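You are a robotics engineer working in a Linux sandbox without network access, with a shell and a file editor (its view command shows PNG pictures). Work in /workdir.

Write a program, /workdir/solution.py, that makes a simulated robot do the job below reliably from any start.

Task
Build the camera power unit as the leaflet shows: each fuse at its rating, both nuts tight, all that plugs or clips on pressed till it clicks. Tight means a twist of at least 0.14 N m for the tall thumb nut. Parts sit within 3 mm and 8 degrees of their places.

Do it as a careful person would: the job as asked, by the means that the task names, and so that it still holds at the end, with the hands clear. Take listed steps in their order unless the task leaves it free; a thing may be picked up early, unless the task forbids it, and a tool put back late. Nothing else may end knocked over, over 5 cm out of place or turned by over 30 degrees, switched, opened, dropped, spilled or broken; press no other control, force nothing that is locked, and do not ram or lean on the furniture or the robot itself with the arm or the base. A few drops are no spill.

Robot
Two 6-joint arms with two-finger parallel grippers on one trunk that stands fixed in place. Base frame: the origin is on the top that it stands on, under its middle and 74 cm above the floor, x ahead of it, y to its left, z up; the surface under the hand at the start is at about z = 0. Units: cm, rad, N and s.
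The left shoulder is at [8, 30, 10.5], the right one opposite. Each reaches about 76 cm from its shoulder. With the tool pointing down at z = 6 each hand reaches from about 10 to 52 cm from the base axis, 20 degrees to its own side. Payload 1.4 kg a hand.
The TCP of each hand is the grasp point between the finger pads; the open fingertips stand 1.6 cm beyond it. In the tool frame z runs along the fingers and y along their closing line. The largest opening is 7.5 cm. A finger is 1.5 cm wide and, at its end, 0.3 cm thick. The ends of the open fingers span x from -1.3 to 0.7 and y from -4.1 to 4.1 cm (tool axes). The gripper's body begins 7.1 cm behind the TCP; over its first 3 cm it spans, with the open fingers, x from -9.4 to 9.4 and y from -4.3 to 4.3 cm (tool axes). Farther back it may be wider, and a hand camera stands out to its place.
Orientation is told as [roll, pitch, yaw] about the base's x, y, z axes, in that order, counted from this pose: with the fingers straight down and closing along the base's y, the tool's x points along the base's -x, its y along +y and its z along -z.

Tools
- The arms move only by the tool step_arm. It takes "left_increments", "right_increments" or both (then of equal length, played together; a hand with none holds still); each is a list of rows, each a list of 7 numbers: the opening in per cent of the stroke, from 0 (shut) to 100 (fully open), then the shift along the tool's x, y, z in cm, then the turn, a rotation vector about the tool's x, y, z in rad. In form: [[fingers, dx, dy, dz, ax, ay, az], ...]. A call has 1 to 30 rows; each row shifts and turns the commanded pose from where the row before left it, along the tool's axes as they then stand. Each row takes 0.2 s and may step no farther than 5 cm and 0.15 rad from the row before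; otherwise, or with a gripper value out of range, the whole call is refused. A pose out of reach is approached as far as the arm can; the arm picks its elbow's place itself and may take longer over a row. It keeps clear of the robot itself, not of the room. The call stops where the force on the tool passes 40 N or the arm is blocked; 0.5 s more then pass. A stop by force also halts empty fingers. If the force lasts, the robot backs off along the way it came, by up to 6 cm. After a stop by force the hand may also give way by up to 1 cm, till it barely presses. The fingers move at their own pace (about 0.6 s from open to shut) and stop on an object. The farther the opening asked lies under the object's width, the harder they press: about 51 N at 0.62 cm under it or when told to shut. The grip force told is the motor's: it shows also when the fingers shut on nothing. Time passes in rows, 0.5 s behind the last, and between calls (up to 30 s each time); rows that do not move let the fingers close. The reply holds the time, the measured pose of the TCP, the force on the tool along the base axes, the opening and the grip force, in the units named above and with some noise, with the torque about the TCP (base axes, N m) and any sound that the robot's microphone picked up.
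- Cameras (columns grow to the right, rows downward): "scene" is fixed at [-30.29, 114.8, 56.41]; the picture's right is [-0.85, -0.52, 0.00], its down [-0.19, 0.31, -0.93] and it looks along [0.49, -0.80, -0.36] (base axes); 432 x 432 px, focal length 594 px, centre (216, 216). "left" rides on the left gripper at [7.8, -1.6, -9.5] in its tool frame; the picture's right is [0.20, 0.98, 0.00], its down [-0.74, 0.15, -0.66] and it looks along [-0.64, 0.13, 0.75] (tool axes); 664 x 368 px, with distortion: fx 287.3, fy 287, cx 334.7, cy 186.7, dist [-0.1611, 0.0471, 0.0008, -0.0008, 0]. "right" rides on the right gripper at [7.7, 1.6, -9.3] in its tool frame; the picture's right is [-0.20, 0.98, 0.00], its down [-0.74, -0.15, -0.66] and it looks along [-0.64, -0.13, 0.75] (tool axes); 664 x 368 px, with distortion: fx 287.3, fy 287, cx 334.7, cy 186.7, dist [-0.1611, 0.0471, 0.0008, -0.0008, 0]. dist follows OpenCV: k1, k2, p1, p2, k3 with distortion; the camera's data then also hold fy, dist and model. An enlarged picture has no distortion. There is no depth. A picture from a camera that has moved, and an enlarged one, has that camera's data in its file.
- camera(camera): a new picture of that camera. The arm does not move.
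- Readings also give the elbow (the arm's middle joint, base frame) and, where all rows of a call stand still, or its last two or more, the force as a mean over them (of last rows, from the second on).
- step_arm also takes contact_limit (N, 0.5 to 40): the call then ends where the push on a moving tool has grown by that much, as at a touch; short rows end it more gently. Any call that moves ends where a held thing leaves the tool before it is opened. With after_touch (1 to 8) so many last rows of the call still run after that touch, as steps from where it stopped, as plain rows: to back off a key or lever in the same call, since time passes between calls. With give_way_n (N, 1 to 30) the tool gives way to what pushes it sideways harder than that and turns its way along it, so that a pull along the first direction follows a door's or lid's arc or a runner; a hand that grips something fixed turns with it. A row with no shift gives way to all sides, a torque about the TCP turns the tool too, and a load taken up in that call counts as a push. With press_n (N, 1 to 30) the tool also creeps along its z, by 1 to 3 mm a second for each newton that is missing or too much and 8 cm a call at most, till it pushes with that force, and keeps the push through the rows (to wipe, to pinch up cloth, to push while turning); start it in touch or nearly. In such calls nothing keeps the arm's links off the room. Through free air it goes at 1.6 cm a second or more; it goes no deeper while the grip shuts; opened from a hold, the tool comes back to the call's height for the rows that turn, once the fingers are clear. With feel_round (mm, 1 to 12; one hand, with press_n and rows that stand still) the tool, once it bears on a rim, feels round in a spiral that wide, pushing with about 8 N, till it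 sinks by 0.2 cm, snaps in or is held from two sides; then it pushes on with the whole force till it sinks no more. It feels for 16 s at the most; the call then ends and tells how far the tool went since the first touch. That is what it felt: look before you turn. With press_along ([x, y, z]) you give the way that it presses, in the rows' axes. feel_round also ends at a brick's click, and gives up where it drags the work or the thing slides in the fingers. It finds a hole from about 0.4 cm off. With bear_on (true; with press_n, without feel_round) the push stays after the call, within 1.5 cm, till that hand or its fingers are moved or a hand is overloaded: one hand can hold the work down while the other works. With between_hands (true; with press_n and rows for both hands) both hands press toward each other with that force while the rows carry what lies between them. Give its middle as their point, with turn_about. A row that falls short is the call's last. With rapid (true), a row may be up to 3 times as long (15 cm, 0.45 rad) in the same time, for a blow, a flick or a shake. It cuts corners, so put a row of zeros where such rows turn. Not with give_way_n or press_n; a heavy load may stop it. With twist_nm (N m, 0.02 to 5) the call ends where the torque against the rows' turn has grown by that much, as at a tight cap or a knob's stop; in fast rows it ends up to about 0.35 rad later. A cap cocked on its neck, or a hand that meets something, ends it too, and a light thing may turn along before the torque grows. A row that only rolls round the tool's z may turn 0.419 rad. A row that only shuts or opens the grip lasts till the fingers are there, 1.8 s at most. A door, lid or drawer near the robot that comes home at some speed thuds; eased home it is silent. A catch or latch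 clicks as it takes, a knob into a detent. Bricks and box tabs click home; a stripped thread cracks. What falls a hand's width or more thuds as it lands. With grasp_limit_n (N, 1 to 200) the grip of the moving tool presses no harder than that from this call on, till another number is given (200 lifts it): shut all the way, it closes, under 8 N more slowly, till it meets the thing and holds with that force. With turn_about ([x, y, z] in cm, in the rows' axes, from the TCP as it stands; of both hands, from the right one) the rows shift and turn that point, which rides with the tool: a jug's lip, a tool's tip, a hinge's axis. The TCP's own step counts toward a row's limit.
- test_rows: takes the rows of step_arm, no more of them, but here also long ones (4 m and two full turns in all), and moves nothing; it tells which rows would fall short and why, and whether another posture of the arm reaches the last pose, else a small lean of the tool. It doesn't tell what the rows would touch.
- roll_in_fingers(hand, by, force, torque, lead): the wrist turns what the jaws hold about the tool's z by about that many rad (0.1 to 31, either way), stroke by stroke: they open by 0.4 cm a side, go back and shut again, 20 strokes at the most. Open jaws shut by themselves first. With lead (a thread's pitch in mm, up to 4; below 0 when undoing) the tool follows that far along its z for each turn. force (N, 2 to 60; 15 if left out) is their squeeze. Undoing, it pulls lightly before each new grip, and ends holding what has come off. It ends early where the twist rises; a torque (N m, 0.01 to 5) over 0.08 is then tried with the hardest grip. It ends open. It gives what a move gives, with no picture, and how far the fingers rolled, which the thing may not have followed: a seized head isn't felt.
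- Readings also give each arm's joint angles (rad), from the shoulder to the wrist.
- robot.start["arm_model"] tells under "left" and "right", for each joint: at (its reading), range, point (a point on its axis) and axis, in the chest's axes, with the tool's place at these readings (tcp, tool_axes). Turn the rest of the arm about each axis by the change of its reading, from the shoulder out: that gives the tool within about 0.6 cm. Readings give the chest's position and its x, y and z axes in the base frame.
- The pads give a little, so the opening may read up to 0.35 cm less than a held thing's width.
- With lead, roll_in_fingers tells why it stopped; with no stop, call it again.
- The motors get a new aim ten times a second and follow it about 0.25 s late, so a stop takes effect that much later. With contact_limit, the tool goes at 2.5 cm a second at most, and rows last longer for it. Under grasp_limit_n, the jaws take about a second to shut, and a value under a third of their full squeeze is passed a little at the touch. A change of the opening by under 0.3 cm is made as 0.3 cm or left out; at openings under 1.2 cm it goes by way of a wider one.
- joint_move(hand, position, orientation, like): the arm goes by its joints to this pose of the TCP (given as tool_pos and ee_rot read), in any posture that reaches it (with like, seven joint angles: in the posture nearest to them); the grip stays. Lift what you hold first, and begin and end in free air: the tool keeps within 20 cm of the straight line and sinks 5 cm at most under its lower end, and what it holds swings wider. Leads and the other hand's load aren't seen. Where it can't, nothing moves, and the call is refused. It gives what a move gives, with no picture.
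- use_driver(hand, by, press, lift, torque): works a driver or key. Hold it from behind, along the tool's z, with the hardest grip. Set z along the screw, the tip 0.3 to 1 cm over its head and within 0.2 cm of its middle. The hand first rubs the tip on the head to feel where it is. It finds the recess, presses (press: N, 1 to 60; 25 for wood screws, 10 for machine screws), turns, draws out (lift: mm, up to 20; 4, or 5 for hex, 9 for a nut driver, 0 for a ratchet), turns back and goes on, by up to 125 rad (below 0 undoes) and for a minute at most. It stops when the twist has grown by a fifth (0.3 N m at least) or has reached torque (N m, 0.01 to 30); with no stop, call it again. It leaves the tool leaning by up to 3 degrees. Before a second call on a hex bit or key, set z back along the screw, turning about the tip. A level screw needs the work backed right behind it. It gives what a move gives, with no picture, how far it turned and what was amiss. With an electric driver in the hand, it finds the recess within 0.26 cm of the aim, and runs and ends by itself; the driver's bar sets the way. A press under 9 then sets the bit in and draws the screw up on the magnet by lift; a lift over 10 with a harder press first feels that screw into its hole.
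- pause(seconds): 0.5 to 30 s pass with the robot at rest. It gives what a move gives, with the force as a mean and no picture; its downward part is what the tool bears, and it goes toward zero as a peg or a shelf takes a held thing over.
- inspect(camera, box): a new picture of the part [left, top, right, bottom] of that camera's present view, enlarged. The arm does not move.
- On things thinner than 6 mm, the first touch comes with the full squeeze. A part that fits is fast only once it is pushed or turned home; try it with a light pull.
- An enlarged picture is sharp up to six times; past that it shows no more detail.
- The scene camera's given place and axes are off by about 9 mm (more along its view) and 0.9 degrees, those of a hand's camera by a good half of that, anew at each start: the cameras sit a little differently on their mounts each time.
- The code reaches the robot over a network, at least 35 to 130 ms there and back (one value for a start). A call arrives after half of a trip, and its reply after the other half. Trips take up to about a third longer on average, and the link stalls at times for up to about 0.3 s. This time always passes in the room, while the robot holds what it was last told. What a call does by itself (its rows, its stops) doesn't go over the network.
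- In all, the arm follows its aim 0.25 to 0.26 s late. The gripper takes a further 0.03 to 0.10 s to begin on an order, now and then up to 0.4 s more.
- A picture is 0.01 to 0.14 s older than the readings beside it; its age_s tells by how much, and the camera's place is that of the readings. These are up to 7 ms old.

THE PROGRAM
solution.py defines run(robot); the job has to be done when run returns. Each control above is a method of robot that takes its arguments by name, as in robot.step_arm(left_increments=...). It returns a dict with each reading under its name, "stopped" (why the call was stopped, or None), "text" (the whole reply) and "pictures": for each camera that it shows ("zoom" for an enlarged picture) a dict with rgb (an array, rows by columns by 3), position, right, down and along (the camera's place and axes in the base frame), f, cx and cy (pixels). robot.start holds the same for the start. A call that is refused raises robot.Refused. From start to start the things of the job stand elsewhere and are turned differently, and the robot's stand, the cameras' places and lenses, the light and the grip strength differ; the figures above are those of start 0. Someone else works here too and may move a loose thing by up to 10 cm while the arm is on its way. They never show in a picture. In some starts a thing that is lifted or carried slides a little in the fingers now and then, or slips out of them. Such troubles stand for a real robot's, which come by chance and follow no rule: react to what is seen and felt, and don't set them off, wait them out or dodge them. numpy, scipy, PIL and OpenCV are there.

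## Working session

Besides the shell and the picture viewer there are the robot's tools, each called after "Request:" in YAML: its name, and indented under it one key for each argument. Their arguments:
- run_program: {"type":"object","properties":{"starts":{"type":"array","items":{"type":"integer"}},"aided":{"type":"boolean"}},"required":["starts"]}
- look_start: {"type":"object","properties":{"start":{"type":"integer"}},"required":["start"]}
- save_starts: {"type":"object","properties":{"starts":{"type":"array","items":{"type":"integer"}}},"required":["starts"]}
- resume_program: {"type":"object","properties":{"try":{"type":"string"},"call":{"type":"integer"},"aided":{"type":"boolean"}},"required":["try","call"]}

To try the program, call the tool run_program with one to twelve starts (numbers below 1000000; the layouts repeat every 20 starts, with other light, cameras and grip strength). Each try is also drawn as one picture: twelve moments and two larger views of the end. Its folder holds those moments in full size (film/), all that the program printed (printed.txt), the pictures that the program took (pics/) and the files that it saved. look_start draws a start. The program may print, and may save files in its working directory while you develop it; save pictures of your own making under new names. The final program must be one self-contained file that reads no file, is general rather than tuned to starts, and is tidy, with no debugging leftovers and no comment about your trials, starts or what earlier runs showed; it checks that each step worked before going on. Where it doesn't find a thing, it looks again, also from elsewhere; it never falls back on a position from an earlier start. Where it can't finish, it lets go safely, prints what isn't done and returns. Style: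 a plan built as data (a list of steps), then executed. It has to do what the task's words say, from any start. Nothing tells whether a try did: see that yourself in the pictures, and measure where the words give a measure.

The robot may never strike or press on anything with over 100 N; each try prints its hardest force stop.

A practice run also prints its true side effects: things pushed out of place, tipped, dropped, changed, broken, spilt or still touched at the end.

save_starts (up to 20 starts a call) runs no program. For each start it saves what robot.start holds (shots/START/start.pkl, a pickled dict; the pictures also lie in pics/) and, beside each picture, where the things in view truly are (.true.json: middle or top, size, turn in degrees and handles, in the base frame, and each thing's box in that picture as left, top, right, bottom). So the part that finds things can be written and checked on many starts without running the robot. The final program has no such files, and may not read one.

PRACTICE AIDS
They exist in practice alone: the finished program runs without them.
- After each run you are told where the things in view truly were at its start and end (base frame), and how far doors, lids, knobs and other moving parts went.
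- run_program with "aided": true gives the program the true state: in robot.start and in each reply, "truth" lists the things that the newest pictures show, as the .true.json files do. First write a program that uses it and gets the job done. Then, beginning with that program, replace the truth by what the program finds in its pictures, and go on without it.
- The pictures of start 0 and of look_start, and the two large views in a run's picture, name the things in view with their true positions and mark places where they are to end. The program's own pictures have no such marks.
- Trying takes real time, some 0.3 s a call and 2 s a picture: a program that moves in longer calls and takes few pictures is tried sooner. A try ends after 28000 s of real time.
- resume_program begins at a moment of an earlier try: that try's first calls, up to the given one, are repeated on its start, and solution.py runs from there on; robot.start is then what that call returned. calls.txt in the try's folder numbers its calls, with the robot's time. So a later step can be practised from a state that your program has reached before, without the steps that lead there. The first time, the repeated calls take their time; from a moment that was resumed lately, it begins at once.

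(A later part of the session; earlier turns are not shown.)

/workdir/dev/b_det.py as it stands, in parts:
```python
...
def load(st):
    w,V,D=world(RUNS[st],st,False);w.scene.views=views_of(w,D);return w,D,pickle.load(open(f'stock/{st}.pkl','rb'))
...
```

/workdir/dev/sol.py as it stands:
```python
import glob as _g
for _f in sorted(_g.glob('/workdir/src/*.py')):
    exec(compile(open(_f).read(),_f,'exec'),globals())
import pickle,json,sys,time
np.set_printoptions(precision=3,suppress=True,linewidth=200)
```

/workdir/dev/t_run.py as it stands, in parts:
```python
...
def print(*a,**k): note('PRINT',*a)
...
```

```bash
cd /workdir; cat src/g_scene.py src/i_look.py
```

```text
# ======================================================================== what is known of the scene

GROUND = [(BENCH, EYE), (TABLE, EYE)]
YAWS = np.array([rot(Z * yaw) for yaw in np.arange(36) * math.pi / 18])
LIKELY, SURE, CLEAR = 0.7, 0.95, 1.15


class Part:
    """One of the things of the job; at is None while it is lost or in a hand, and sure once it was seen from close by."""

    def __init__(self, name, kind):
        self.name, self.kind, self.body = name, kind, kind.body
        self.at, self.sure, self.seated, self.pressed = None, False, False, False
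        self.last_seen, self.misses, self.shunned = None, 0, 0.0

    @property
    def middle(self):
        return apply(self.at, self.body.middle)


class Scene:
    def __init__(self, parts):
        self.parts, self.scenery, self.reliefs = parts, [(SCENERY, EYE)], {}
        self.bare, self.fixed = Relief([(BENCH, EYE)]), Relief([(BENCH, EYE), (SCENERY, EYE)])
        self.unknown, self.mistaken = 7.0, []

    def loose(self, name):
        return next(part for part in self.parts if part.name == name and not part.seated)

    def solids(self, without=None):
        return [(part.body, part.at) for part in self.parts if part.at is not None and part is not without]

    def relief(self, without=None, below=None):
        """The heights of all that is in the way, or of the parts on what is given as below."""
        solids, below = self.solids(without), below or self.fixed
        key = below, b"".join(at.tobytes() for _, at in solids)
        if key not in self.reliefs:
            self.reliefs = dict(list(self.reliefs.items())[-3:] + [(key, Relief(solids, below))])
        return self.reliefs[key]

    def hovering(self, part, at, relief):
        """How far a part at this pose is over what could bear it."""
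        points = apply(at, part.kind.points)
        return float((points[:, 2] - relief.height(points)).min())

    def recognise(self, part, views, place, reach, seeds=()):
        """The poses that a part near this place may have, each with its merit, the best first."""
        kind, body, relief = part.kind, part.body, self.relief(part, self.bare)
        clues = [Clues(view, body, place, reach, GROUND + self.solids(part)) for view in views]
        held = [at for at in kind.holders if norm((apply(at, body.middle) - place)[:2]) < reach + 0.5]
        tilts = TILTS[kind.lean(TILTS) < 0.15 + 2 / body.radius]
        turns = np.vstack([(YAWS[:, None] @ kind.rests).reshape(-1, 3, 3), tilts[::1 + 4 * (len(kind.alike) > 2)]])
        found = []
        for merit, at in guesses(clues, body, turns, place, reach, relief, [*held, *seeds], kind.alike):
            if not any(self.same(kind, at, other, 0.4, 0.25) for other in held):
                merit -= 0.08 * (kind.lean(at) > 0.17) + 0.15 * np.clip(abs(self.hovering(part, at, relief)) - 0.3, 0, 2)
                merit -= 0.15 * (apply(at, body.corners)[:, 2].min() > WALL_TOP)
            merit -= 0.6 * (self.other_colour(part, at, views) or self.fixed.height(apply(at, body.middle)) > 8)
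            found.append((merit, at))
        return sorted(found, key=lambda f: -f[0])

    def weigh(self, part, at, views):
        """The mean merit of a pose, bettered in each view on its own, and the pose as the last view has it."""
        merits, around = [], GROUND + self.solids(part)
        for view in views:
            clues = Clues(view, part.body, apply(at, part.body.middle), 0.5, around)
            clues.soften(0.06 + 0.02 * part.body.radius)
            merit, rough = improve([clues], part.body, at, 0.12, 0.04)
            found = fit([view], part.body, rough, spread_of(rough, 0.1, 0.04, part.body.middle), around)
            merits.append(0.5 * merit + 1.6 * found.support)
        return np.mean(merits) - 0.6 * self.other_colour(part, at, views), found.at

    def contest(self, part, at, view):
        """How clearly the paint in a view speaks for a pose (1) or for its twin (-1)."""
        outline = view.project(apply(at, part.body.corners))
        grid = np.stack(np.meshgrid(*np.linspace(outline.min(0), outline.max(0), 110).T), -1)
        pixels, others = grid.reshape(-1, 2), GROUND + self.solids(part) + view.own
        (_, _, mine, which), (_, _, twins, which_else) = (cast([(part.body, p), *others], view.eye, view.rays(pixels))
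                                                          for p in (at, at @ part.kind.twin))
        differ = (which == 0) & (which_else == 0) & (np.abs(mine - twins).sum(1) > 40) & view.holds(pixels)
        differ = cv2.erode(np.uint8(differ).reshape(110, 110), np.ones((3, 3))).ravel() > 0
        seen = view.colours(pixels)[differ] if differ.any() else mine[differ]
        return (paint_likeness(seen, mine[differ]) - paint_likeness(seen, twins[differ])).sum() / (differ.sum() + 40)

    def settled(self, part, at, eye, respin=True):
        """A pose as seen from an eye, put right where the part evidently stands in a holder or lies flat."""
        kind, middle = part.kind, apply(at, part.body.middle)
        if len(kind.alike) > 2 and respin:
            level = np.cross(at[:3, 2], Z) if abs(at[2, 2]) < 0.98 else X
            at = at @ spin(Z * math.atan2(level @ at[:3, 1], level @ at[:3, 0]))
        up = at[:3, :3] @ kind.ups[np.argmax(kind.ups @ at[2, :3])]
        if up[2] > 0.997:
            at = shift(middle) @ pose(turn_onto(up, Z)) @ shift(-middle) @ at
        over = [at[2, 3] - holder[2, 3] for holder in kind.holders if self.same(kind, at, holder, 0.6, 0.3)]
        over = over[0] if over else self.hovering(part, at, self.relief(part, self.bare))
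        sight = (eye - middle) / max(eye[2] - middle[2], 1)
        return shift(-over * sight) @ at if abs(over) < 0.45 else at

    @staticmethod
    def other_colour(part, at, views):
        """Whether a fuse at this pose has the colour of another rating."""
        if part.kind not in FUSES.values():
            return False
        points = apply(at, spiral(40) * (0.1, 0.8, 0.45) + 0.62 * Z)
        seen = np.vstack([view.colours(view.project(points)) for view in views])
        return part.kind is not max(FUSES.values(), key=lambda kind: paint_likeness(seen, kind.paint).mean() * (np.ptp(kind.paint) + 30))

    @staticmethod
    def same(kind, a, b, along, about):
        """Whether two poses of a part differ by no more than that, as far as its shape tells."""
        turns = np.einsum("kij,ij->k", (a @ kind.alike)[:, :3, :3], b[:3, :3])
        slack = about + (math.pi / 24 if len(kind.alike) > 2 else 0)
        return turns.max() > 1 + 2 * math.cos(slack) and norm(apply(a, kind.body.middle) - apply(b, kind.body.middle)) < along

    def oddities(self, view):
        """At half a view's size: its rays and colours, where it should show the ground, and how odd that looks."""
        pixels = np.stack(np.meshgrid(*(np.arange(0, n - 1, 2) + 0.5 for n in view.size)), -1)
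        shape, seen, rays = pixels.shape[:2], view.colours(pixels, 0.6), view.rays(pixels.reshape(-1, 2))
        reach, normal, colour, which = cast(GROUND + self.scenery + view.own, view.eye, rays)
        ground = ((which >= 0) & (which < 2) & view.holds(pixels.reshape(-1, 2))).reshape(shape)
        look = np.float32(np.c_[colour / 60, normal, np.log(np.minimum(reach, 99)) * 5]).reshape(*shape, -1)
        plain = grown(cv2.morphologyEx(look, cv2.MORPH_GRADIENT, np.ones((3, 3))).max(2), 1) < 0.4
        change = np.linalg.norm(cv2.morphologyEx(seen, cv2.MORPH_GRADIENT, np.ones((3, 3))), axis=2) / (30 + np.linalg.norm(seen, axis=2))
        odd = np.maximum(1 - as_expected(seen, colour.reshape(seen.shape), normal.reshape(seen.shape)), np.clip(change / 0.15 - 0.6, 0, 0.7) * plain)
        return rays, seen, grown(~ground, 2) == 0, odd

    def candidates(self, part, views, count):
        """Places where the views agree on something of a part's paint that is not known yet."""
        cell, body = 0.3, part.body
        grid = np.stack(np.meshgrid(np.arange(-31, 23, cell), np.arange(-48, 48, cell), [0.0]), -1)[:, :, 0]
        ground = cv2.erode(self.bare.height(grid), np.ones((7, 7)))
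        within = (self.fixed.height(grid, 5) < self.bare.height(grid, 5) + 0.5) & ((((grid[..., :2] - (-4, 0)) / (27, 48)) ** 4).sum(2) < 1)
        levels = [z for z in (0.4, 0.9, 1.6, 2.6, 4.6) if 0.65 * np.min(body.high - body.low) < z < np.ptp(body.corners[:, 2]) + 0.8]
        grid = np.array([grid + (ground + z)[..., None] * Z for z in levels]).reshape(-1, *grid.shape[1:])
        total, weight = np.zeros(grid.shape[:2]), np.full(grid.shape[:2], 0.7)
        for view in views:
            rays, seen, shown, odd = view.oddities = view.oddities or self.oddities(view)
            shown = shown & (grown(cast(self.solids(), view.eye, rays)[3].reshape(shown.shape) >= 0, 1) == 0)
            pixels = np.float32(view.project(grid) / 2 - 0.25)
            shown = cv2.remap(np.uint8(shown), pixels, None, cv2.INTER_NEAREST) * (np.linalg.norm(grid - view.eye, axis=2) < 45)
            total += shown * cv2.remap(np.float32(paint_likeness(seen, part.kind.paint) * odd) ** 0.5, pixels, None, cv2.INTER_LINEAR)
            weight += shown
        scores = ((total / weight) ** 3).reshape(len(levels), *ground.shape) * within
        score = cv2.GaussianBlur(np.float32(scores.max(0)), (0, 0), 0.45 * body.radius / cell)
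        grid = grid[:len(score)]
        for kind, place in self.mistaken:
            score[np.linalg.norm((grid - place)[..., :2], axis=2) < 0.6 * body.radius] *= kind is not part.kind
        peaks = (score == grown(score, int(0.7 * body.radius / cell))) & (score > max(0.15 * score.max(), 0.003))
        return grid[peaks][np.argsort(-score[peaks])[:count]]

    def vacant_holders(self, part):
        return [at for at in part.kind.holders
                if all(body.clearance(apply(inv(other) @ at, part.kind.points)).min() > 0 for body, other in self.solids(part))]

    def best_views(self, views, place, radius, count=3):
        """Those of the views that show a place best."""
        ball, rated = place + 0.7 * radius * spiral(16) * (1, 1, 0.3), []
        for view in views:
            reach = cast(self.scenery + view.own + [(BENCH, EYE)], view.eye, unit(ball - view.eye))[0]
            shown = view.holds(view.project(ball)) & (reach > norm(place - view.eye) - radius - 0.5)
            if shown.mean() > 0.55:
                rated.append((shown.mean() ** 2 * view.f / norm(place - view.eye), view))
        return [view for _, view in sorted(rated, key=lambda r: -r[0])[:count]]

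    def suspects(self, part, views, count):
        """The poses that some views suggest for a lost part, each with its merit, the best first."""
        places, found = list(self.candidates(part, views, count)), []
        places[1:1] = [place for place in (apply(at, part.body.middle) for at in self.vacant_holders(part) if at[0, 0] > 0)
                       if not any(kind is part.kind and norm(place - other) < 0.6 for kind, other in self.mistaken)]
        for place in places:
            best = self.best_views(views, place, part.body.radius, 2)
            if best and max([merit for merit, _ in found], default=0) < CLEAR:
                merit, at = self.recognise(part, best, place, 0.4 + 0.55 * part.body.radius)[0]
                found.append((merit - 0.3 * (norm((apply(at, part.body.middle) - place)[:2]) > 0.5 + 0.65 * part.body.radius), at))
                note("  suspect", part.name, place, len(best), round(found[-1][0], 2))
        return sorted(found, key=lambda f: -f[0])


def note(*things):
    print(*things)


def keep(view, part, at, tag):
    KEPT.append((view, part, at, tag))


KEPT = []


def said(reply):
    return " | ".join(line for line in reply["text"].split("\n") if not line.startswith(("left_", "right_", "time_s", "chest")) and "joints allow" not in line and "stops so far" not in line)
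# ======================================================================== getting to know the scene


def all_parts():
    """The things of the job, those first that are the hardest to mistake."""
    kinds = [("fuse guard", GUARD), ("battery", BATTERY), ("relay", RELAY), *[("terminal block", TERMINAL)] * 4,
             *[("thumb nut", NUT)] * 2, ("supply module", MODULE), ("tamper contact", TAMPER), ("buzzer", BUZZER),
             *[(f"{amps} A fuse", FUSES[amps]) for amps in (3, 10, 5)], ("battery clip", CLIP), ("2 A fuse", FUSES[2])]
    return [Part(name, kind) for name, kind in kinds]


class Lookout:
    """The two arms as the eyes of the job."""

    def __init__(self, robot):
        self.robot, self.scene = robot, Scene(all_parts())
        self.arms = left, right = Arm(robot, self.scene, "left"), Arm(robot, self.scene, "right")
        left.other, right.other = right, left

    def get_bearings(self):
        for arm in self.arms:
            self.find_chassis(arm)
        for arm in self.arms:
            self.make_room(arm)
            self.tour(arm, np.array([(-4, 3, PCB_TOP), (3, -3, PCB_TOP)]), 3, 3)
            if not any(arm.find_fingers() for _ in range(3)):
                raise Trouble(f"the {arm.side} fingers were not seen")
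        base = nudged(self.arms[0].linkage.foot, self.arms[0].linkage.errors[:6]) @ inv(self.arms[0].foot)
        self.scene.scenery.append((TRUNK, base))
        self.scene.fixed.add(TRUNK, base)
        self.scene.reliefs.clear()

    def find_chassis(self, arm):
        """From postures that are safe wherever it stands."""
        inward = -np.sign(arm.foot[1, 3])
        turns = np.array([rot((x, y, z)) for x in (-0.1, 0, 0.1) for y in (-0.1, 0, 0.1) for z in (-0.15, 0, 0.15)])
        for x, y, yaw in ((23, 16, 0.7), (20, 15, 0.4), (26, 17, 1.0), (19, 18, 0.8)):
            goal = backward(inv(arm.foot) @ pose(tool_turn(0, -0.1, inward * yaw), (x, -inward * y, 17)))
            if not arm.follow(forward(np.linspace(backward(arm.aim), goal, 12)[1:])[0]):
                continue
            view = arm.look()
            guess = guesses([Clues(view, CHASSIS, CHASSIS.middle, 11, [])], CHASSIS, turns, CHASSIS.middle, 11, Relief([]))[0][1]
            off = view.on_level(view.project(apply(guess, CHASSIS.middle)), CHASSIS.middle[2]) - CHASSIS.middle
            arm.expose(view.moved(shift(-off)))
            sight = turn_onto(Z, unit(view.eye))
            starts = [EYE, EYE, EYE, *[shift(-off) @ guess] * 2]
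            found = max((fit([view], BENCH, at, spread_of(at, (0.45, 0.45, 1.3), 0.05, CHASSIS.middle, sight), [(TABLE, EYE)], 500)
                         for at in starts), key=lambda f: f.support)
            note("chassis", arm.side, off, round(found.support, 2), step_between(EYE, found.at))
            if found.support > 0.27:
                arm.linkage.foot = shift(-off) @ arm.linkage.foot
                arm.linkage.learn(view.q, view.moved(inv(found.at)).at, found.spread)
                return
        raise Trouble("the chassis was not found")

    @staticmethod
    def make_room(arm):
        """Park the other arm, high up and swung outward."""
        other = arm.other
        parked = np.array([0.45 * np.sign(other.foot[1, 3]), -0.25, 1.25, 1.35, 0, 0])
        if other.stride(other.q, parked) > 3:
            other.travel(parked)

    @staticmethod
    def tour(arm, targets, times, most, near=20, far=29):
        """Views from a few postures, in which each target shows so many times."""
        q, cameras, shown = arm.vantages(targets, near, far)
        wanted, fresh, views = np.full(len(targets), float(times)), np.ones(len(q)), []
        for _ in range(most):
            gain = shown @ wanted ** 2 / len(targets) * fresh
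            if len(q) == 0 or gain.max() < 0.01:
                break
            best = np.argmax(gain / (150 + arm.stride(q, arm.q)))
            fresh *= np.clip(np.linalg.norm(cameras[:, :3, 3] - cameras[best, :3, 3], axis=1) / 12, 0, 1)
            try:
                arm.travel(q[best])
            except Trouble:
                continue
            view = arm.look()
            if arm.anchor(view) or len(arm.linkage.sightings) > 3:
                wanted = np.maximum(wanted - shown[best], 0)
                views.append(view)
        return views

    def survey(self, around=None):
        """Views of the room round a place, or of all the room that parts may lie in."""
        targets = np.array([(x, y, 0.0) for x in range(-24, 19, 3) for y in range(-45, 46, 3)])
        targets[:, 2] = self.scene.bare.height(targets)
        targets = targets[self.scene.fixed.height(targets, 5) < 4]
        if around is None:
            shares = [(arm, targets[targets[:, 1] * arm.foot[1, 3] >= 0], 8) for arm in self.arms[::-1]]
        else:
            shares = [(self.by_nearness(around)[0], targets[np.argsort(np.linalg.norm(targets - around, axis=1))[:45]], 4)]
        views = []
        for arm, targets, most in shares:
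            self.make_room(arm)
            views += self.tour(arm, targets, 2, most)
        return views

    def take_stock(self):
        """Find all parts, so that the arms can keep clear of them."""
        views, doubtful = self.survey(), []
        note("survey", len(views), views)
        for part in self.scene.parts:
            merit, at = (self.scene.suspects(part, views, 4) or [(0, None)])[0]
            part.at = at if merit > 0.7 * LIKELY else None
            doubtful += [part] * int(merit < CLEAR)
            note("stock", part.name, round(merit, 2), None if at is None else apply(at, part.body.middle))
        for part in doubtful:
            with contextlib.suppress(Trouble):
                self.locate(part, 2)
        self.scene.unknown = 0.0

    def by_nearness(self, place):
        return sorted(self.arms, key=lambda arm: norm(arm.linkage.foot[:3, 3] - place))

    def close_ups(self, place, radius, faces=lambda: [Z]):
        """Enlarged views of a place, each from another side, and if possible onto one of the faces."""
        for arm in self.by_nearness(place):
            top = place + Z * max(self.scene.relief().height(place) - place[2], 0)
            self.make_room(arm)
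            q, cameras, shown = arm.vantages(top[None], 12 + radius, 19 + radius, 5000)
            q, sides = q[shown[:, 0]], unit(cameras[shown[:, 0], :3, 3] - place)
            novelty = 1 - 0.5 * np.abs(sides[:, 2] - 0.8)
            for _ in range(min(len(q), 6)):
                facing = np.clip((sides @ np.transpose(faces())).max(1), 0.15, 0.6)
                best = np.argmax(novelty * facing / (100 + arm.stride(q, arm.q)))
                novelty *= np.clip(np.linalg.norm(sides - sides[best], axis=1), 0, 1)
                try:
                    arm.travel(q[best])
                except Trouble:
                    continue
                arm.anchor(arm.look())
                yield arm.look(place, radius)

    def examine(self, part, guess):
        """Look from close by whether a part lies about there, and how. True if it does."""
        scene, kind, body = self.scene, part.kind, part.body
        part.at, place, reach = guess, apply(guess, body.middle), 0.4 + 0.25 * body.radius
        views, ranking, votes, marked = [], [(0, guess)], [], kind.telltale is not None

        def telltales():
            return [(ranking[0][1] @ turn)[:3, :3] @ kind.telltale for turn in (EYE, kind.twin)] if marked else [Z]

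        def side(a, b):
            """1 if two poses are the same, -1 if they are twins."""
            return int(scene.same(kind, a, b, 1, 0.5)) - int(marked and scene.same(kind, a @ kind.twin, b, 1, 0.5))

        for view in itertools.islice(self.close_ups(place, body.radius + reach, telltales), 4):
            views.append(view)
            found = scene.recognise(part, [view], place, reach, [guess])
            rivals = [at for _, at in distinct(found[:3] + ranking[:3], kind.alike, 4)]
            ranking = distinct([scene.weigh(part, at, views) for at in rivals + [rivals[0] @ kind.twin] * marked], kind.alike, 4)
            merit, best = ranking[0]
            lead = merit - max([m for m, at in ranking if not side(best, at)], default=0)
            if marked:
                votes.append((best, scene.contest(part, best, view)))
            vote = sum(side(best, at) * v for at, v in votes) + 0.5 * sum(merit - m for m, at in ranking if side(best, at) < 0)
            note("examine", part.name, [round(m, 2) for m, _ in found[:3]], [round(m, 2) for m, _ in ranking], round(lead, 2), round(vote, 2))
            keep(view, part, best, "examine")
            if merit < 0.6 * SURE and len(views) > 1 or merit > SURE and lead * len(views) > 0.12 and abs(vote) >= 0.3 * marked:
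                break
        part.sure = ranking[0][0] > 0.9 * SURE
        part.at = scene.settled(part, best @ kind.twin if vote < 0 else best, views[-1].eye) if part.sure else None
        part.last_seen = place
        scene.mistaken += [] if part.sure else [(kind, place)]
        return part.sure

    def read_ratings(self):
        """The rating that is printed beside each fuse holder."""
        evidence = np.zeros((len(ROW_Y), len(FUSES)))
        orders = np.array(list(itertools.permutations(range(len(FUSES)))))
        for view in self.close_ups(np.array([LABEL_X, np.mean(ROW_Y), PCB_TOP]), 6.5):
            matches = np.array([label_matches(view, y, FUSES) for y in ROW_Y])
            evidence += matches * (matches.max(1, keepdims=True) > 0.8)
            totals = evidence[np.arange(len(ROW_Y)), orders].sum(1)
            note("ratings", matches.ravel(), np.diff(np.sort(totals))[-1])
            if np.diff(np.sort(totals))[-1] > 0.08:
                return [list(FUSES)[i] for i in orders[totals.argmax()]]
        raise Trouble("the ratings on the circuit board could not be read")

    def locate(self, part, searches=6):
        """Make sure where and how a part lies; if it is lost, look for it near by and all over, in turn."""
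        if part.sure or part.at is not None and self.examine(part, part.at):
            return
        unknown, self.scene.unknown = self.scene.unknown, max(self.scene.unknown, min(1 + part.body.radius, 7))
        try:
            for search in range(searches):
                views = self.survey(None if search % 2 else part.last_seen)
                if search % 2 == 0:
                    self.scene.mistaken.clear()
                if any(merit > 0.6 * LIKELY and self.examine(part, at) for merit, at in self.scene.suspects(part, views, 5)[:3]):
                    return
        finally:
            self.scene.unknown = unknown
        raise Trouble(f"the {part.name} was not found")
```

```bash
cd /workdir; for s in 200 201 203 209 211 218 219; do echo "== $s"; grep -E "=====|OK |FAILED|STOCK|DONE" runs/023_start$s/log.txt | grep -v "=====" | sed -E 's/^\[ ?([0-9]+) +([0-9]+)\]/\1\/\2/' | cut -c1-60 | tr '\n' ';' ; echo; done
```

```text
== 200
183/538 OK supply module 0 139;480/1272 OK thumb nut 0 734;732/1853 OK thumb nut 0 581;990/2412 OK relay 2 559;1331/3028 FAILED buzzer limit;1418/3199 OK tamper contact 0 172;1478/3353 OK 3 A fuse 0 154;1543/3477 OK 10 A fuse 0 124;2025/4149 FAILED 2 A fuse limit;2095/4290 OK 5 A fuse 0 140;2406/4899 FAILED fuse guard limit;2412/4904 DONE relay*2;
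== 201
314/589 STOCK wrong battery clip [-27.18 37.68 3.39];356/669 OK supply module 0 74;404/766 OK thumb nut 0 98;444/853 OK thumb nut 0 86;486/968 OK relay 0 115;525/1042 OK buzzer 0 74;604/1189 OK tamper contact 0 147;655/1321 OK 3 A fuse 0 132;753/1530 OK 10 A fuse 0 209;996/1998 OK 2 A fuse 4 468;1103/2201 OK 5 A fuse 0 203;1299/2634 OK fuse guard 2 434;1433/2897 OK terminal block 0 263;1526/3091 OK terminal block 0 194;1633/3277 OK terminal block 0 186;1720/3445 OK terminal block 0 168;1754/3503 OK battery 0 58;2270/4137 FAILED battery clip limit;2276/4143 DONE stock:battery clip 2 A fuse*4 fuse guard*2;
== 203
315/626 OK supply module 0 130;372/775 OK thumb nut 0 149;407/858 OK thumb nut 0 82;449/971 OK relay 0 114;487/1052 OK buzzer 0 80;563/1202 OK tamper contact 0 151;620/1347 OK 3 A fuse 0 144;765/2039 FAILED 10 A fuse limit;796/2127 OK 2 A fuse 0 84;846/2256 OK 5 A fuse 0 129;1004/2605 OK fuse guard 1 349;1119/2813 OK terminal block 0 209;1184/2950 OK terminal block 0 137;1278/3143 OK terminal block 0 192;1347/3276 OK terminal block 0 134;1386/3347 OK battery 0 71;1463/3496 OK battery clip 0 148;1470/3502 DONE fuse guard*1;
== 209
355/660 STOCK wrong buzzer [ 13.68 -29.49 2.3 ];355/660 STOCK wrong battery clip None;355/660 STOCK wrong 2 A fuse [ 10.98 -30.6 1.8 ];425/787 OK supply module 0 116;501/941 OK thumb nut 0 154;546/1037 OK thumb nut 0 96;670/1337 OK relay 0 301;888/1797 OK buzzer 4 460;987/1987 OK tamper contact 0 190;1101/2227 OK 3 A fuse 1 241;1138/2329 OK 10 A fuse 0 101;1491/2910 OK 2 A fuse 5 582;1863/3511 FAILED 5 A fuse limit;1974/3700 OK fuse guard 1 189;2097/3932 OK terminal block 0 232;2233/4149 OK terminal block 0 217;2310/4279 OK terminal block 0 130;2453/4505 OK terminal block 0 226;2568/4782 OK battery 0 277;2650/4933 OK battery clip 0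 151;2656/4938 DONE stock:buzzer stock:battery clip stock:2 A fus;
== 211
200/480 OK supply module 0 75;236/554 OK thumb nut 0 74;290/689 OK thumb nut 0 135;401/962 OK relay 2 273;439/1037 OK buzzer 0 75;535/1221 OK tamper contact 0 184;856/1829 FAILED 3 A fuse limit;962/2040 OK 10 A fuse 1 211;1047/2221 OK 2 A fuse 2 181;1202/2508 OK 5 A fuse 5 287;1402/2895 OK fuse guard 4 386;1502/3102 OK terminal block 0 207;1761/3490 OK terminal block 14 388;1844/3646 OK terminal block 0 157;1949/3832 OK terminal block 0 186;1989/3913 OK battery 0 81;2054/4035 OK battery clip 0 121;2059/4039 DONE relay*2 10 A fuse*1 2 A fuse*2 5 A fuse*5 fus;
== 218
130/360 STOCK wrong 5 A fuse [ 6.84 39.6 0.5 ];194/473 OK supply module 0 108;226/544 OK thumb nut 0 72;269/637 OK thumb nut 0 92;304/734 OK relay 0 97;350/832 OK buzzer 0 98;425/996 OK tamper contact 0 164;495/1154 OK 3 A fuse 0 158;596/1456 OK 10 A fuse 0 302;868/2194 FAILED 2 A fuse limit;1028/2520 OK 5 A fuse 0 324;1099/2743 OK fuse guard 0 223;1231/3019 OK terminal block 0 276;1300/3164 OK terminal block 0 145;1529/3600 OK terminal block 1 436;1672/3891 OK terminal block 0 290;1715/3967 OK battery 0 76;1779/4082 OK battery clip 0 115;1785/4091 DONE stock:5 A fuse terminal block*1;
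== 219
145/368 STOCK wrong battery clip [ 11.16 -32.32 2.07];217/569 OK supply module 0 197;435/1050 OK thumb nut 1 481;468/1127 OK thumb nut 0 77;616/1488 OK relay 1 362;653/1564 OK buzzer 0 75;726/1704 OK tamper contact 1 140;852/2040 OK 3 A fuse 1 336;1193/2646 FAILED 10 A fuse limit;1472/3286 FAILED 2 A fuse limit;1591/3497 OK 5 A fuse 1 211;1707/3706 OK fuse guard 2 210;1838/3933 OK terminal block 1 227;2139/4412 OK terminal block 2 479;2263/4598 OK terminal block 0 186;2375/4789 OK terminal block 0 191;2418/4860 OK battery 0 71;2464/4943 OK battery clip 0 83;2469/4947 DONE stock:battery clip thumb nut*1 relay*1 tamper;
```

```bash
cd /workdir; cat > dev/sec.sh <<'E'
#!/bin/bash
# sec.sh RUN START 'part name' [nth]: log section of a step
awk -v p="===== $3" -v n=${4:-1} 'index($0,"=====")>0{on=0} index($0,p)>0{c++; if(c==n)on=1} on' runs/$1_start$2/log.txt | sed -E 's/^\[ *([0-9]+) +([0-9]+)\]/\1/' | grep -v "anchor\|travel" 
E
chmod +x dev/sec.sh; dev/sec.sh 023 211 "3 A fuse" | cut -c1-150 | head -60
```

```text
535 ===== 3 A fuse call 388
543 examine 3 A fuse [(1.98), (1.45), (1.4)] [(1.62), (1.59), (1.21)] 0.03 0.0
543 OFF examine [ 0.17 -0.3 -0.59] tilt 88
547 examine 3 A fuse [(2.15), (1.61), (1.6)] [(1.81), (1.16), (1.06), (0.8)] 0.65 0.0
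547 shove 3 A fuse [-2.63 29.5 1.2 ] 0.38 [-0.6 -1.64 0. ] True left
554 sight 3 A fuse 0.4 385 [ 0.04 0.03 -0.14] [-0.03 -0.02 -0.01]
560 shoved [-0.27 0.83 0.01 -0.04 -0.01 0.01] [2.0, 1.9, 3.5]
562 examine 3 A fuse [(1.24), (1.13), (1.11)] [(1.21), (0.93), (0.44)] 0.28 0.0
562 OFF examine [ 0.31 -0.55 -0.55] tilt 88
562 shove 3 A fuse [-2.39 28.85 0.65] 0.39 [-1. 0. 0.] True left
566 sight 3 A fuse 0.6 12 [-0.09 -0.05 -0.07] [-0. 0. 0.]
566 OFF sight [ 0.22 -0.61 -0.63] tilt 88
572 shoved [-0.98 -0.05 -0.5 0.01 -0.04 0. ] [2.7, -0.5, 13.2]
575 examine 3 A fuse [(2.05), (1.31), (1.25)] [(2.03), (1.18), (0.99), (0.97)] 0.85 0.0
575 OFF examine [ 0.19 0.1 -0.34] tilt 88
575 shove 3 A fuse [-2.71 29.39 1.2 ] 0.48 [-0.77 -0.64 0. ] True left
579 sight 3 A fuse 0.39 401 [ 0.13 0.03 -0.23] [-0.04 -0.03 0.02]
583 shoved [-0.67 0.48 -0.01 -0.01 -0.03 0. ] [3.2, 1.2, 4.1]
586 examine 3 A fuse [(1.91), (1.34), (1.34)] [(1.73), (1.08), (1.0)] 0.65 0.0
586 shove 3 A fuse [-2.73 29.38 1.2 ] 0.36 [-0.5 -0.87 0. ] True left
589 sight 3 A fuse 0.38 380 [ 0.15 0.03 -0.24] [-0.04 -0.03 0.01]
594 shoved [-0.45 0.63 -0.01 -0.03 -0.01 0. ] [2.2, 1.5, 4.6]
597 examine 3 A fuse [(1.71), (1.28), (1.18)] [(2.05), (1.03), (0.87)] 1.02 0.0
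597 OFF examine [ 0.32 0.06 -0.5 ] tilt 88
597 shove 3 A fuse [-2.38 29.46 0.7 ] 0.43 [-0.87 -0.5 0. ] True left
600 sight 3 A fuse 0.59 223 [-0.13 -0.09 0.11] [ 0. -0. 0.01]
600 OFF sight [ 0.19 -0.03 -0.39] tilt 88
606 shoved [-0.72 0.53 -0.46 -0.02 -0.03 0. ] [2.3, 1.6, 12.6]
609 examine 3 A fuse [(2.07), (1.55), (1.53)] [(1.86), (1.27), (1.25)] 0.59 0.0
609 OFF examine [ 0.27 -0.01 -0.44] tilt 88
609 shove 3 A fuse [-2.43 29.39 0.76] 0.62 [ 0.17 -0.98 0. ] True left
613 sight 3 A fuse 0.7 212 [-0.16 -0.15 0.08] [-0. 0.02 0.02]
613 OFF sight [ 0.11 -0.16 -0.35] tilt 88
620 shoved [ 0.78 0.21 -0.35 -0.01 0.03 -0. ] [-3.8, 2.0, 9.0]
622 examine 3 A fuse [(1.99), (1.74), (1.7)] [(1.47), (1.06)] 0.41 0.0
622 OFF examine [ 0.19 -0.09 -0.45] tilt 88
622 shove 3 A fuse [-2.51 29.31 0.75] 0.51 [-0.87 0.5 0. ] True left
627 sight 3 A fuse 0.31 245 [0.02 0. 0.01] [ 0.08 0.06 -0.06]
627 OFF sight [ 0.21 -0.09 -0.44] tilt 88
633 shoved [-0.69 -0.32 0.06 0.01 -0.03 -0.01] [1.8, -1.2, 2.4]
636 examine 3 A fuse [(2.08), (1.33), (1.32)] [(1.85), (1.35), (1.11), (1.04)] 0.5 0.0
636 OFF examine [ 0.12 0.06 -0.3 ] tilt 88
636 shove 3 A fuse [-2.76 29.4 1.2 ] 0.48 [-0.43 -1.17 0. ] True left
640 sight 3 A fuse 0.39 401 [ 0.16 0.01 -0.23] [-0.03 -0.03 0.01]
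645 shoved [-0.3 0.83 0. -0.03 -0.01 0.01] [2.0, 2.9, 4.1]
648 examine 3 A fuse [(1.94), (1.39), (1.38)] [(1.94), (1.23), (1.01)] 0.71 0.0
648 OFF examine [ 0.12 0. -0.31] tilt 88
648 shove 3 A fuse [-2.79 29.34 1.2 ] 0.46 [-0.77 -0.64 0. ] True left
651 sight 3 A fuse 0.4 403 [ 0.15 0.09 -0.22] [-0.04 -0.03 0.01]
657 shoved [-0.74 0.49 -0.03 -0.02 -0.02 -0. ] [3.1, 0.5, 3.8]
660 examine 3 A fuse [(2.15), (1.67), (1.54)] [(1.95), (1.35), (1.34)] 0.6 0.0
660 OFF examine [ 0.17 -0.02 -0.43] tilt 88
660 shove 3 A fuse [-2.53 29.38 0.77] 0.49 [-0.56 -3.2 0. ] True left
663 sight 3 A fuse 0.58 246 [-0.04 0.03 0.08] [ 0.01 -0. -0.01]
663 OFF sight [ 0.13 0.02 -0.36] tilt 88
671 shoved [-0.41 2.16 -0.36 -0.1 -0.02 0.02] [0.6, 7.8, 11.9]
674 examine 3 A fuse [(0.49), (0.47), (0.42)] [(0.64), (0.56), (0.49), (-0.14)] 0.08 0.0
674 OFF examine [-0.09 -0.62 0.58] tilt 88
679 examine 3 A fuse [(0.72), (0.59), (0.53)] [(0.56), (0.5), (0.45), (0.45)] 0.06 0.0
679 OFF examine [ 0.03 -0.53 0.06] tilt 88
```

```bash
cd /workdir; cat dev/show.py dev/off.py dev/tools.py | head -120
```

```text
from tools import *
run=int(sys.argv[1]);st=sys.argv[2];T=[float(x) for x in sys.argv[3:]]
V,D=loadviews(run,st)
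K={p.name:p.body for p in all_parts()}
V=[min(V,key=lambda v:abs(v.time-t)) for t in T]
ims=[]
for v in V:
    im=draw(v,[(K[v.name],v.part_at)]+[(CHASSIS,EYE)]*(v.tag!='examine'),count=1200)
    h,w=im.shape[:2];ims.append(im[:,max(0,w//2-220):w//2+220])
sheet(ims,cols=3,labels=[f'{v.time:.0f} {v.tag} {v.name}' for v in V],scale=0.9)
from tools import *
class Rb: pass
def world(run,st,with_parts=True):
    V,D=loadviews(run,st)
    rb=Rb();rb.start=pickle.load(open(f'/workdir/shots/{int(st)%20}/start.pkl','rb'))
    w=Worker(rb);sc=w.scene;sc.unknown=0
    for a in w.arms: a.linkage.__dict__.update(D['link'][a.side])
    base=nudged(w.arms[0].linkage.foot,w.arms[0].linkage.errors[:6])@inv(w.arms[0].foot)
    sc.scenery.append((TRUNK,base));sc.fixed.add(TRUNK,base)
    if with_parts:
        for p,(n,at) in zip(sc.parts,D['parts']): p.at=at
    return w,V,D
SEATS=[('supply module',(4.6,5.7,1.5)),('thumb nut',(5.8,10.8,1.7)),('thumb nut',(5.8,0.6,1.7)),('relay',(-5.5,-3.8,2.9)),('buzzer',(-1.4,-3.8,2.9)),('tamper contact',(5,-4,2.4)),
 *[(f'{a} A fuse',(-2,y,3.3)) for a,y in zip((3,10,2,5),ROW_Y)],('fuse guard',(-2,5.1,2.1)),*[('terminal block',(-5.8,y,3.0)) for y in ROW_Y],('battery',(0,-9.4,1.5)),('battery clip',(0,-9.4,6.68))]
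from sol import *
def campose(c):
    u,_,v=np.linalg.svd(np.c_[c['right'],c['down'],c['along']]);return pose(u@v,c['position'])
def draw(view,items,scene=(),scale=1,count=1500):
    im=np.clip(view.rgb,0,255).astype('u1')
    im=cv2.resize(im,None,fx=scale,fy=scale,interpolation=cv2.INTER_CUBIC)
    for i,(body,at) in enumerate(items):
        e=Edges(view,body,at,list(scene)+[x for j,x in enumerate(items) if j!=i],count)
        for p in (e.pixels+0.5)*scale-0.5:
            u,v=np.rint(p).astype(int)
            if 0<=v<im.shape[0] and 0<=u<im.shape[1]: im[v,u]=(255,0,255)
            if scale>=2: im[v:v+2,u:u+2]=(255,0,255)
    return im[::-1,::-1].copy()
def sheet(ims,out='/workdir/v/a.png',cols=3,labels=None,scale=1):
    if scale!=1: ims=[cv2.resize(i,None,fx=scale,fy=scale,interpolation=cv2.INTER_AREA) for i in ims]
    h=max(i.shape[0] for i in ims);w=max(i.shape[1] for i in ims)
    W=np.zeros((h*((len(ims)+cols-1)//cols),w*cols,3),'u1')
    for j,i in enumerate(ims):
        y,x=j//cols*h,j%cols*w
        W[y:y+i.shape[0],x:x+i.shape[1]]=i
        if labels: cv2.putText(W,str(labels[j]),(x+3,y+14),0,0.45,(255,255,0))
    cv2.imwrite(out,W[...,::-1])
def calibrate(make,P,obs,free=None,iters=4,prior=0.3,count=700,wide=(2.5,1.5,1,0.7),verbose=True):
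    """obs: list of dict(view, at, spread, scene). Joint fit of the model's numbers and the poses."""
    P=dict(P);P0=dict(P);free=free or list(P)
    for it in range(iters):
        body=make(P)
        dE=[]
        for k in free:
            b2=make({**P,k:P[k]+1e-3})
            dE.append((np.array([(q.corners[a],q.corners[b]) for p,q in zip(body.pieces,b2.pieces) for a,b,_,_ in p.edges])-body.ends)/1e-3)
        dE=np.array(dE);G=[]
        for o in obs:
            f=fit([o['view']],body,o['at'],o['spread'],o.get('scene',()));o['at']=f.at;o['support']=f.support
            o['spread']=spread_of(f.at,0.05,0.005,body.middle)
            e=Edges(o['view'],body,f.at,o.get('scene',()),count)
            if len(e.points)<10 or f.support<0.12: continue
            d=dE[:,e.edge];d=d[:,:,0]*(1-e.share[:,None])+d[:,:,1]*e.share[:,None]
            G.append((o,np.c_[(d*e.gradient).sum(2).T,e.jacobian],*e.search(1)))
        n=len(free);x=np.zeros(n+6*len(G));off=np.array([P[k]-P0[k] for k in free])
        for w in (wide if it<iters-1 else (1,0.7,0.6,0.6)):
          for _ in range(2):
            H=np.zeros((len(x),len(x)));g=np.zeros(len(x));H[:n,:n]=np.eye(n)/prior**2;g[:n]=-(off+x[:n])/prior**2;rs=[]
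            for i,(o,Jm,rating,place) in enumerate(G):
                ix=np.r_[:n,n+6*i:n+6*i+6]
                miss=place-(Jm@x[ix])[:,None];near=rating*np.exp(-miss**2/2/w**2);t=near.sum(1);wt=t/(t+.15)
                r=(near*miss).sum(1)/(t+1e-9)
                H[np.ix_(ix,ix)]+=(Jm.T*wt)@Jm;g[ix]+=Jm.T@(wt*r);rs.append(np.sqrt((wt*r*r).sum()/wt.sum()))
                H[ix[n:],ix[n:]]+=1
            x+=np.linalg.solve(H,g)
        for i,k in enumerate(free): P[k]+=x[i]
        for i,(o,*_) in enumerate(G): o['at']=nudged(o['at'],x[n+6*i:n+6*i+6])
        if verbose: print('iter',it,'rms',np.mean(rs).round(3),'support',np.round([o['support'] for o in obs],2))
    sd=np.sqrt(np.diag(np.linalg.inv(H)))[:n]
    if verbose: print('  '.join(f'{k}={P[k]:.3f}({s*1000:.0f})' for k,s in zip(free,sd)))
    return P
def loadpic(f):
    c=json.load(open(f[:-4]+'.json'));c['rgb']=cv2.imread(f)[...,::-1].copy();return c
def calibrate2(make,P,groups,free=None,iters=4,prior=0.1,count=700,wide=(2.5,1.5,1,0.7),pose_sd=(1,1,1,.2,.2,.2),pace=1):
    """groups: list of dict(at, obs=[dict(view,arg,scene)]); one pose per group; make(P,arg)."""
    P=dict(P);P0=dict(P);free=free or list(P)
    for g in groups: g['at0']=g['at']
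    for it in range(iters):
        cache={};G=[];last=it>=iters-2
        for gi,g in enumerate(groups):
          for o in g['obs']:
            a=o.get('arg')
            if a not in cache:
                body=make(P,a);dE=[]
                for k in free:
                    b2=make({**P,k:P[k]+1e-3},a)
                    dE.append((np.array([(q.corners[i],q.corners[j]) for p,q in zip(body.pieces,b2.pieces) for i,j,_,_ in p.edges])-body.ends)/1e-3)
                cache[a]=body,np.array(dE)
            body,dE=cache[a]
            e=Edges(o['view'],body,g['at'],o.get('scene',()),count)
            if len(e.points)<10: continue
            d=dE[:,e.edge];d=d[:,:,0]*(1-e.share[:,None])+d[:,:,1]*e.share[:,None]
            G.append((gi,np.c_[(d*e.gradient).sum(2).T,e.jacobian],*e.search(1 if last else pace)))
        n=len(free);x=np.zeros(n+6*len(groups));off=np.r_[[P[k]-P0[k] for k in free],np.concatenate([step_between(g['at0'],g['at']) for g in groups])]
        pr=1/np.r_[np.full(n,prior),np.concatenate([g.get('sd',pose_sd) for g in groups])]**2
        for w in (wide if not last else (1.5,1,0.7,0.6)):
          for _ in range(2):
            H=np.diag(pr);gr=-(off+x)*pr;rs=[];su=[]
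            for i,Jm,rating,place in G:
                ix=np.r_[:n,n+6*i:n+6*i+6]
                miss=place-(Jm@x[ix])[:,None];near=rating*np.exp(-miss**2/2/w**2);t=near.sum(1);wt=t/(t+.15)/(w/0.6)**2*0.3
                r=(near*miss).sum(1)/(t+1e-9)
                H[np.ix_(ix,ix)]+=(Jm.T*wt)@Jm;gr[ix]+=Jm.T@(wt*r);rs.append(np.sqrt((wt*r*r).sum()/(wt.sum()+1e-9)));su.append((rating*np.exp(-miss**2/2)).max(1).mean())
            x+=np.linalg.solve(H,gr)
        for i,k in enumerate(free): P[k]+=x[i]
        for i,g in enumerate(groups): g['at']=nudged(g['at'],x[n+6*i:n+6*i+6])
    print('rms',np.mean(rs).round(3),'support',np.round(su,2))
    sd=np.sqrt(np.diag(np.linalg.inv(H)))[:n]
    print('  '.join(f'{k}={P[k]:.3f}({s*1000:.0f})' for k,s in zip(free,sd)))
    return P
class NS:
```

```bash
cd /workdir/dev; rm -f ../v/*.png; python3 show.py 23 211 543 547 554 562 575 597; ls ../v; cat ../src/c_bench.py; python3 - <<'E'
import pickle
for st in (211,209,203,219):
    D=pickle.load(open(f'/workdir/runs/023_start{st}/views.pkl','rb'))
    for t in D['truth']:
        if 'fuse' in t['name'] and 'blade' in t['name']: print(st,t['name'],[round(a+b,2) for a,b in zip(t['centre'],D['off'])],{k:v for k,v in t.items() if k in('tilt','turn','size')})
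E
```

```text
a.png
# ======================================================================== the bench
# Everything is given in the frame of the chassis: under its middle, on the table, x away from the robot.

BLACK, DARK, STEEL, WHITE = (80, 80, 85), (85, 85, 90), (225, 225, 228), (245, 245, 245)
GREEN, PCB_GREEN, BOARD_BLUE, WOOD = (82, 192, 104), (57, 115, 77), (88, 118, 160), (185, 150, 117)
TABLE_GREY, SHIRT = (215, 215, 215), (200, 105, 60)
BOARD_TOP, FLOOR_TOP, PCB_TOP, WALL_TOP = 0.9, 1.5, 2.1, 3.3
FUSE_X, TERMINAL_X, ROW_Y = -2.0, -5.8, (10.2, 6.8, 3.4, 0.0)
STUDS, STUD_TOP = ((5.8, 10.8), (5.8, 0.6)), 2.7
HOLDER_Y = (18.5, 23.0, 27.5, 32.0)


def socket(colour, x, y, outer, inner, z0, z1, lead=0.09):
    return walls(colour, rect(*outer, x, y), rect(*inner, x, y), z0, z1, lead)


def stud(x, y, radius, z0, z1):
    foot, tip = ring(radius, x, y, 12), ring(radius - 0.08, x, y, 12)
    return loft((200, 200, 205), (foot, z0), (foot, z1 - 0.12), (tip, z1))


def chassis_pieces():
    pieces = [prism(STEEL, outline, BOARD_TOP, WALL_TOP - 0.01, 0.06) for side in (1, -1)
              for outline in (rect(0.395, 25.99, side * 8.3), rect(16.99, 0.395, 0, side * 12.8))]
    pieces += [prism(STEEL, rect(16.2, 25.2), BOARD_TOP, FLOOR_TOP),
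               prism(PCB_GREEN, rect(8.39, 17.61, -3.795, 3.3), FLOOR_TOP, PCB_TOP + 0.01)]
    for y in ROW_Y:
        pieces += socket(BLACK, FUSE_X, y, (0.807, 2.147), (0.2, 1.545), PCB_TOP, 3.293)
        pieces += socket(GREEN, TERMINAL_X, y, (1.267, 1.989), (0.86, 1.58), PCB_TOP, 3.0)
    pieces += socket(BLACK, -5.5, -3.8, (2.884, 2.286), (2.28, 1.68), PCB_TOP, 2.897)
    pieces += socket(BLACK, 5.0, -4.0, (1.485, 2.483), (0.88, 1.88), FLOOR_TOP, 2.393)
    pieces += socket(BLACK, 0.0, -9.4, (10.633, 5.232), (9.86, 4.46), FLOOR_TOP, 2.495)
    pieces += walls(WHITE, ring(0.806, -1.4, -3.8, 14), ring(0.434, -1.4, -3.8, 14), PCB_TOP, 2.895, 0.09)
    return pieces + [stud(x, y, 0.247, FLOOR_TOP, STUD_TOP) for x, y in STUDS]


def board_pieces():
    """The job board under the chassis, with the holders for the parts."""
    pieces = [prism(WOOD, rect(26.97, 71.98, 2.5), 0, BOARD_TOP, 0.1),
              prism(BOARD_BLUE, rect(26.18, 71.19, 2.5), 0.8, BOARD_TOP + 0.02)]
    holders = [(x, y, size, top) for y in HOLDER_Y
               for x, size, top in ((-0.5, (1.246, 2.593), 1.635), (-6.5, (1.909, 2.626), 1.793))]
    holders += [(-1, -18.5, (3.338, 2.728), 1.585), (-1, -25, (1.925, 1.925), 1.695), (-1, -31.5, (1.922, 2.921), 1.695)]
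    for x, y, size, top in holders:
        pieces += socket(BLACK, x, y, size, np.subtract(size, 1.01), BOARD_TOP, top, 0.001)
    return pieces + [stud(x, 17, 0.215, BOARD_TOP, 2.1) for x in (6.5, 12.5)]


CHASSIS, BENCH = Body(chassis_pieces()), Body(chassis_pieces() + board_pieces())
TABLE = Body([prism(TABLE_GREY, rect(75, 110, -8, 0), -3, 0)])
TRUNK = Body([prism(DARK, ring(7, n=12), 0, 60)] + [piece for y in (30, -30) for piece in (
    prism(DARK, rect(9, 22.5, 5.8, y), 0, 1), prism(DARK, ring(5.2, 6, y, 8), 0, 14))])
SHIRT_FOOT = np.array([(-13, -4), (-12, -7), (-6.5, -11), (-0.5, -12), (9.5, -11.5), (12.5, 7), (-1.5, 12), (-10.5, 6)])
SCENERY = Body([loft(WHITE, (rect(17, 43, 26.5, 0), 0), (rect(6, 43, 30, 0), 27)), prism(WHITE, rect(8, 130, 34), 0, 30),
                loft(SHIRT, *((size * SHIRT_FOOT + (9.5, 51), z) for size, z in ((0.9, 0), (0.85, 6), (0.7, 14.3))))])


# ======================================================================== the hand
# In the tool frame; gap is the distance between the pads.


# height, back, front, inner face, outer face at the back and at the front
FINGER = ((1.6, -0.53, 0.7, 0.04, 0.33, 0.33), (-1.16, -2.5, 0.9, 0.04, 0.3, 0.69), (-4.5, -4.9, 1.0, 0.26, 0.6, 2.0),
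          (-5.6, -9.6, 1.0, 0.3, 2.6, 2.5), (-6.9, -9.6, 1.0, 0.3, 2.6, 2.6))
FINGERTIP = np.array([0.08, 0, 1.6])
PALM = [prism(DARK, rect(10.2, 8.6, -4.3), -9.2, -6.6), prism(DARK, ring(2.9, -4.4, 0, 8), -19.5, -9.2),
        prism(DARK, rect(2.2, 4, -8), -11.6, -9.2)]
CAMERA_MOUNT = [loft(DARK, (rect(0.8, 6, 8.4), -12.6), (rect(3.4, 6, 8.4), -10.8), (rect(0.8, 6, 8.4), -9.1)),
                prism(DARK, rect(9, 3, 3), -12.6, -10.6)]


def finger_pieces(gap, sections=FINGER):
    def level(side, z, back, front, inner, outer_back, outer_front):
        return np.c_[[front, back, back, front], side * (gap / 2 + np.array([inner, inner, outer_back, outer_front]))], z

    return [loft(DARK, level(side, *a), level(side, *b)) for side in (1, -1) for a, b in zip(sections, sections[1:])]


@functools.lru_cache(None)
def hand(gap, with_camera=True):
    return Body(finger_pieces(gap) + PALM + (CAMERA_MOUNT if with_camera else []))


PALM_POINTS = Body(PALM + CAMERA_MOUNT).outline(1.5)
FINGER_POINTS = np.vstack([Body(finger_pieces(2.0, FINGER[:2])).outline(0.45), Body(finger_pieces(2.0, FINGER[1:])).outline(1.0)])
HAND_LEVELS = np.r_[np.digitize(-FINGER_POINTS[:, 2], [-0.3, 1.3, 3]) + 1, np.full(len(PALM_POINTS), 5)]


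def hand_points(gap):
    return np.vstack([FINGER_POINTS + np.sign(FINGER_POINTS[:, 1:2]) * Y * (gap / 2 - 1), PALM_POINTS])
211 purple blade fuse [np.float64(-2.6), np.float64(29.5), np.float64(1.2)] {'size': [1.9, 0.6, 1.9], 'tilt': 88}
211 red blade fuse [np.float64(-1.7), np.float64(36.7), np.float64(0.9)] {'size': [1.9, 0.6, 1.9], 'tilt': 141}
211 grey blade fuse [np.float64(0.4), np.float64(15.8), np.float64(1.2)] {'size': [1.9, 0.6, 1.9], 'tilt': 88}
211 orange blade fuse [np.float64(-2.4), np.float64(31.8), np.float64(1.2)] {'size': [1.9, 0.6, 1.9], 'tilt': 88}
209 purple blade fuse [np.float64(2.0), np.float64(24.5), np.float64(1.2)] {'size': [1.9, 0.6, 1.9], 'tilt': 88}
209 red blade fuse [np.float64(-0.5), np.float64(32.0), np.float64(1.9)] {'size': [1.9, 0.6, 1.9], 'tilt': 0}
209 grey blade fuse [np.float64(-0.5), np.float64(18.5), np.float64(1.9)] {'size': [1.9, 0.6, 1.9], 'tilt': 0}
209 orange blade fuse [np.float64(-3.7), np.float64(27.5), np.float64(1.2)] {'size': [1.9, 0.6, 1.9], 'tilt': 88}
203 purple blade fuse [np.float64(-10.2), np.float64(21.0), np.float64(1.2)] {'size': [1.9, 0.6, 1.9], 'tilt': 88}
203 red blade fuse [np.float64(0.9), np.float64(38.8), np.float64(0.3)] {'size': [1.9, 0.6, 1.9], 'tilt': 88}
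203 grey blade fuse [np.float64(-0.5), np.float64(18.5), np.float64(1.9)] {'size': [1.9, 0.6, 1.9], 'tilt': 0}
203 orange blade fuse [np.float64(-8.8), np.float64(27.0), np.float64(1.2)] {'size': [1.9, 0.6, 1.9], 'tilt': 88}
219 purple blade fuse [np.float64(-10.3), np.float64(24.4), np.float64(1.2)] {'size': [1.9, 0.6, 1.9], 'tilt': 88}
219 red blade fuse [np.float64(-1.9), np.float64(30.2), np.float64(1.2)] {'size': [1.9, 0.6, 1.9], 'tilt': 88}
219 grey blade fuse [np.float64(3.2), np.float64(20.2), np.float64(1.2)] {'size': [1.9, 0.6, 1.9], 'tilt': 88}
219 orange blade fuse [np.float64(-2.8), np.float64(26.5), np.float64(1.2)] {'size': [1.9, 0.6, 1.9], 'tilt': 88}
```

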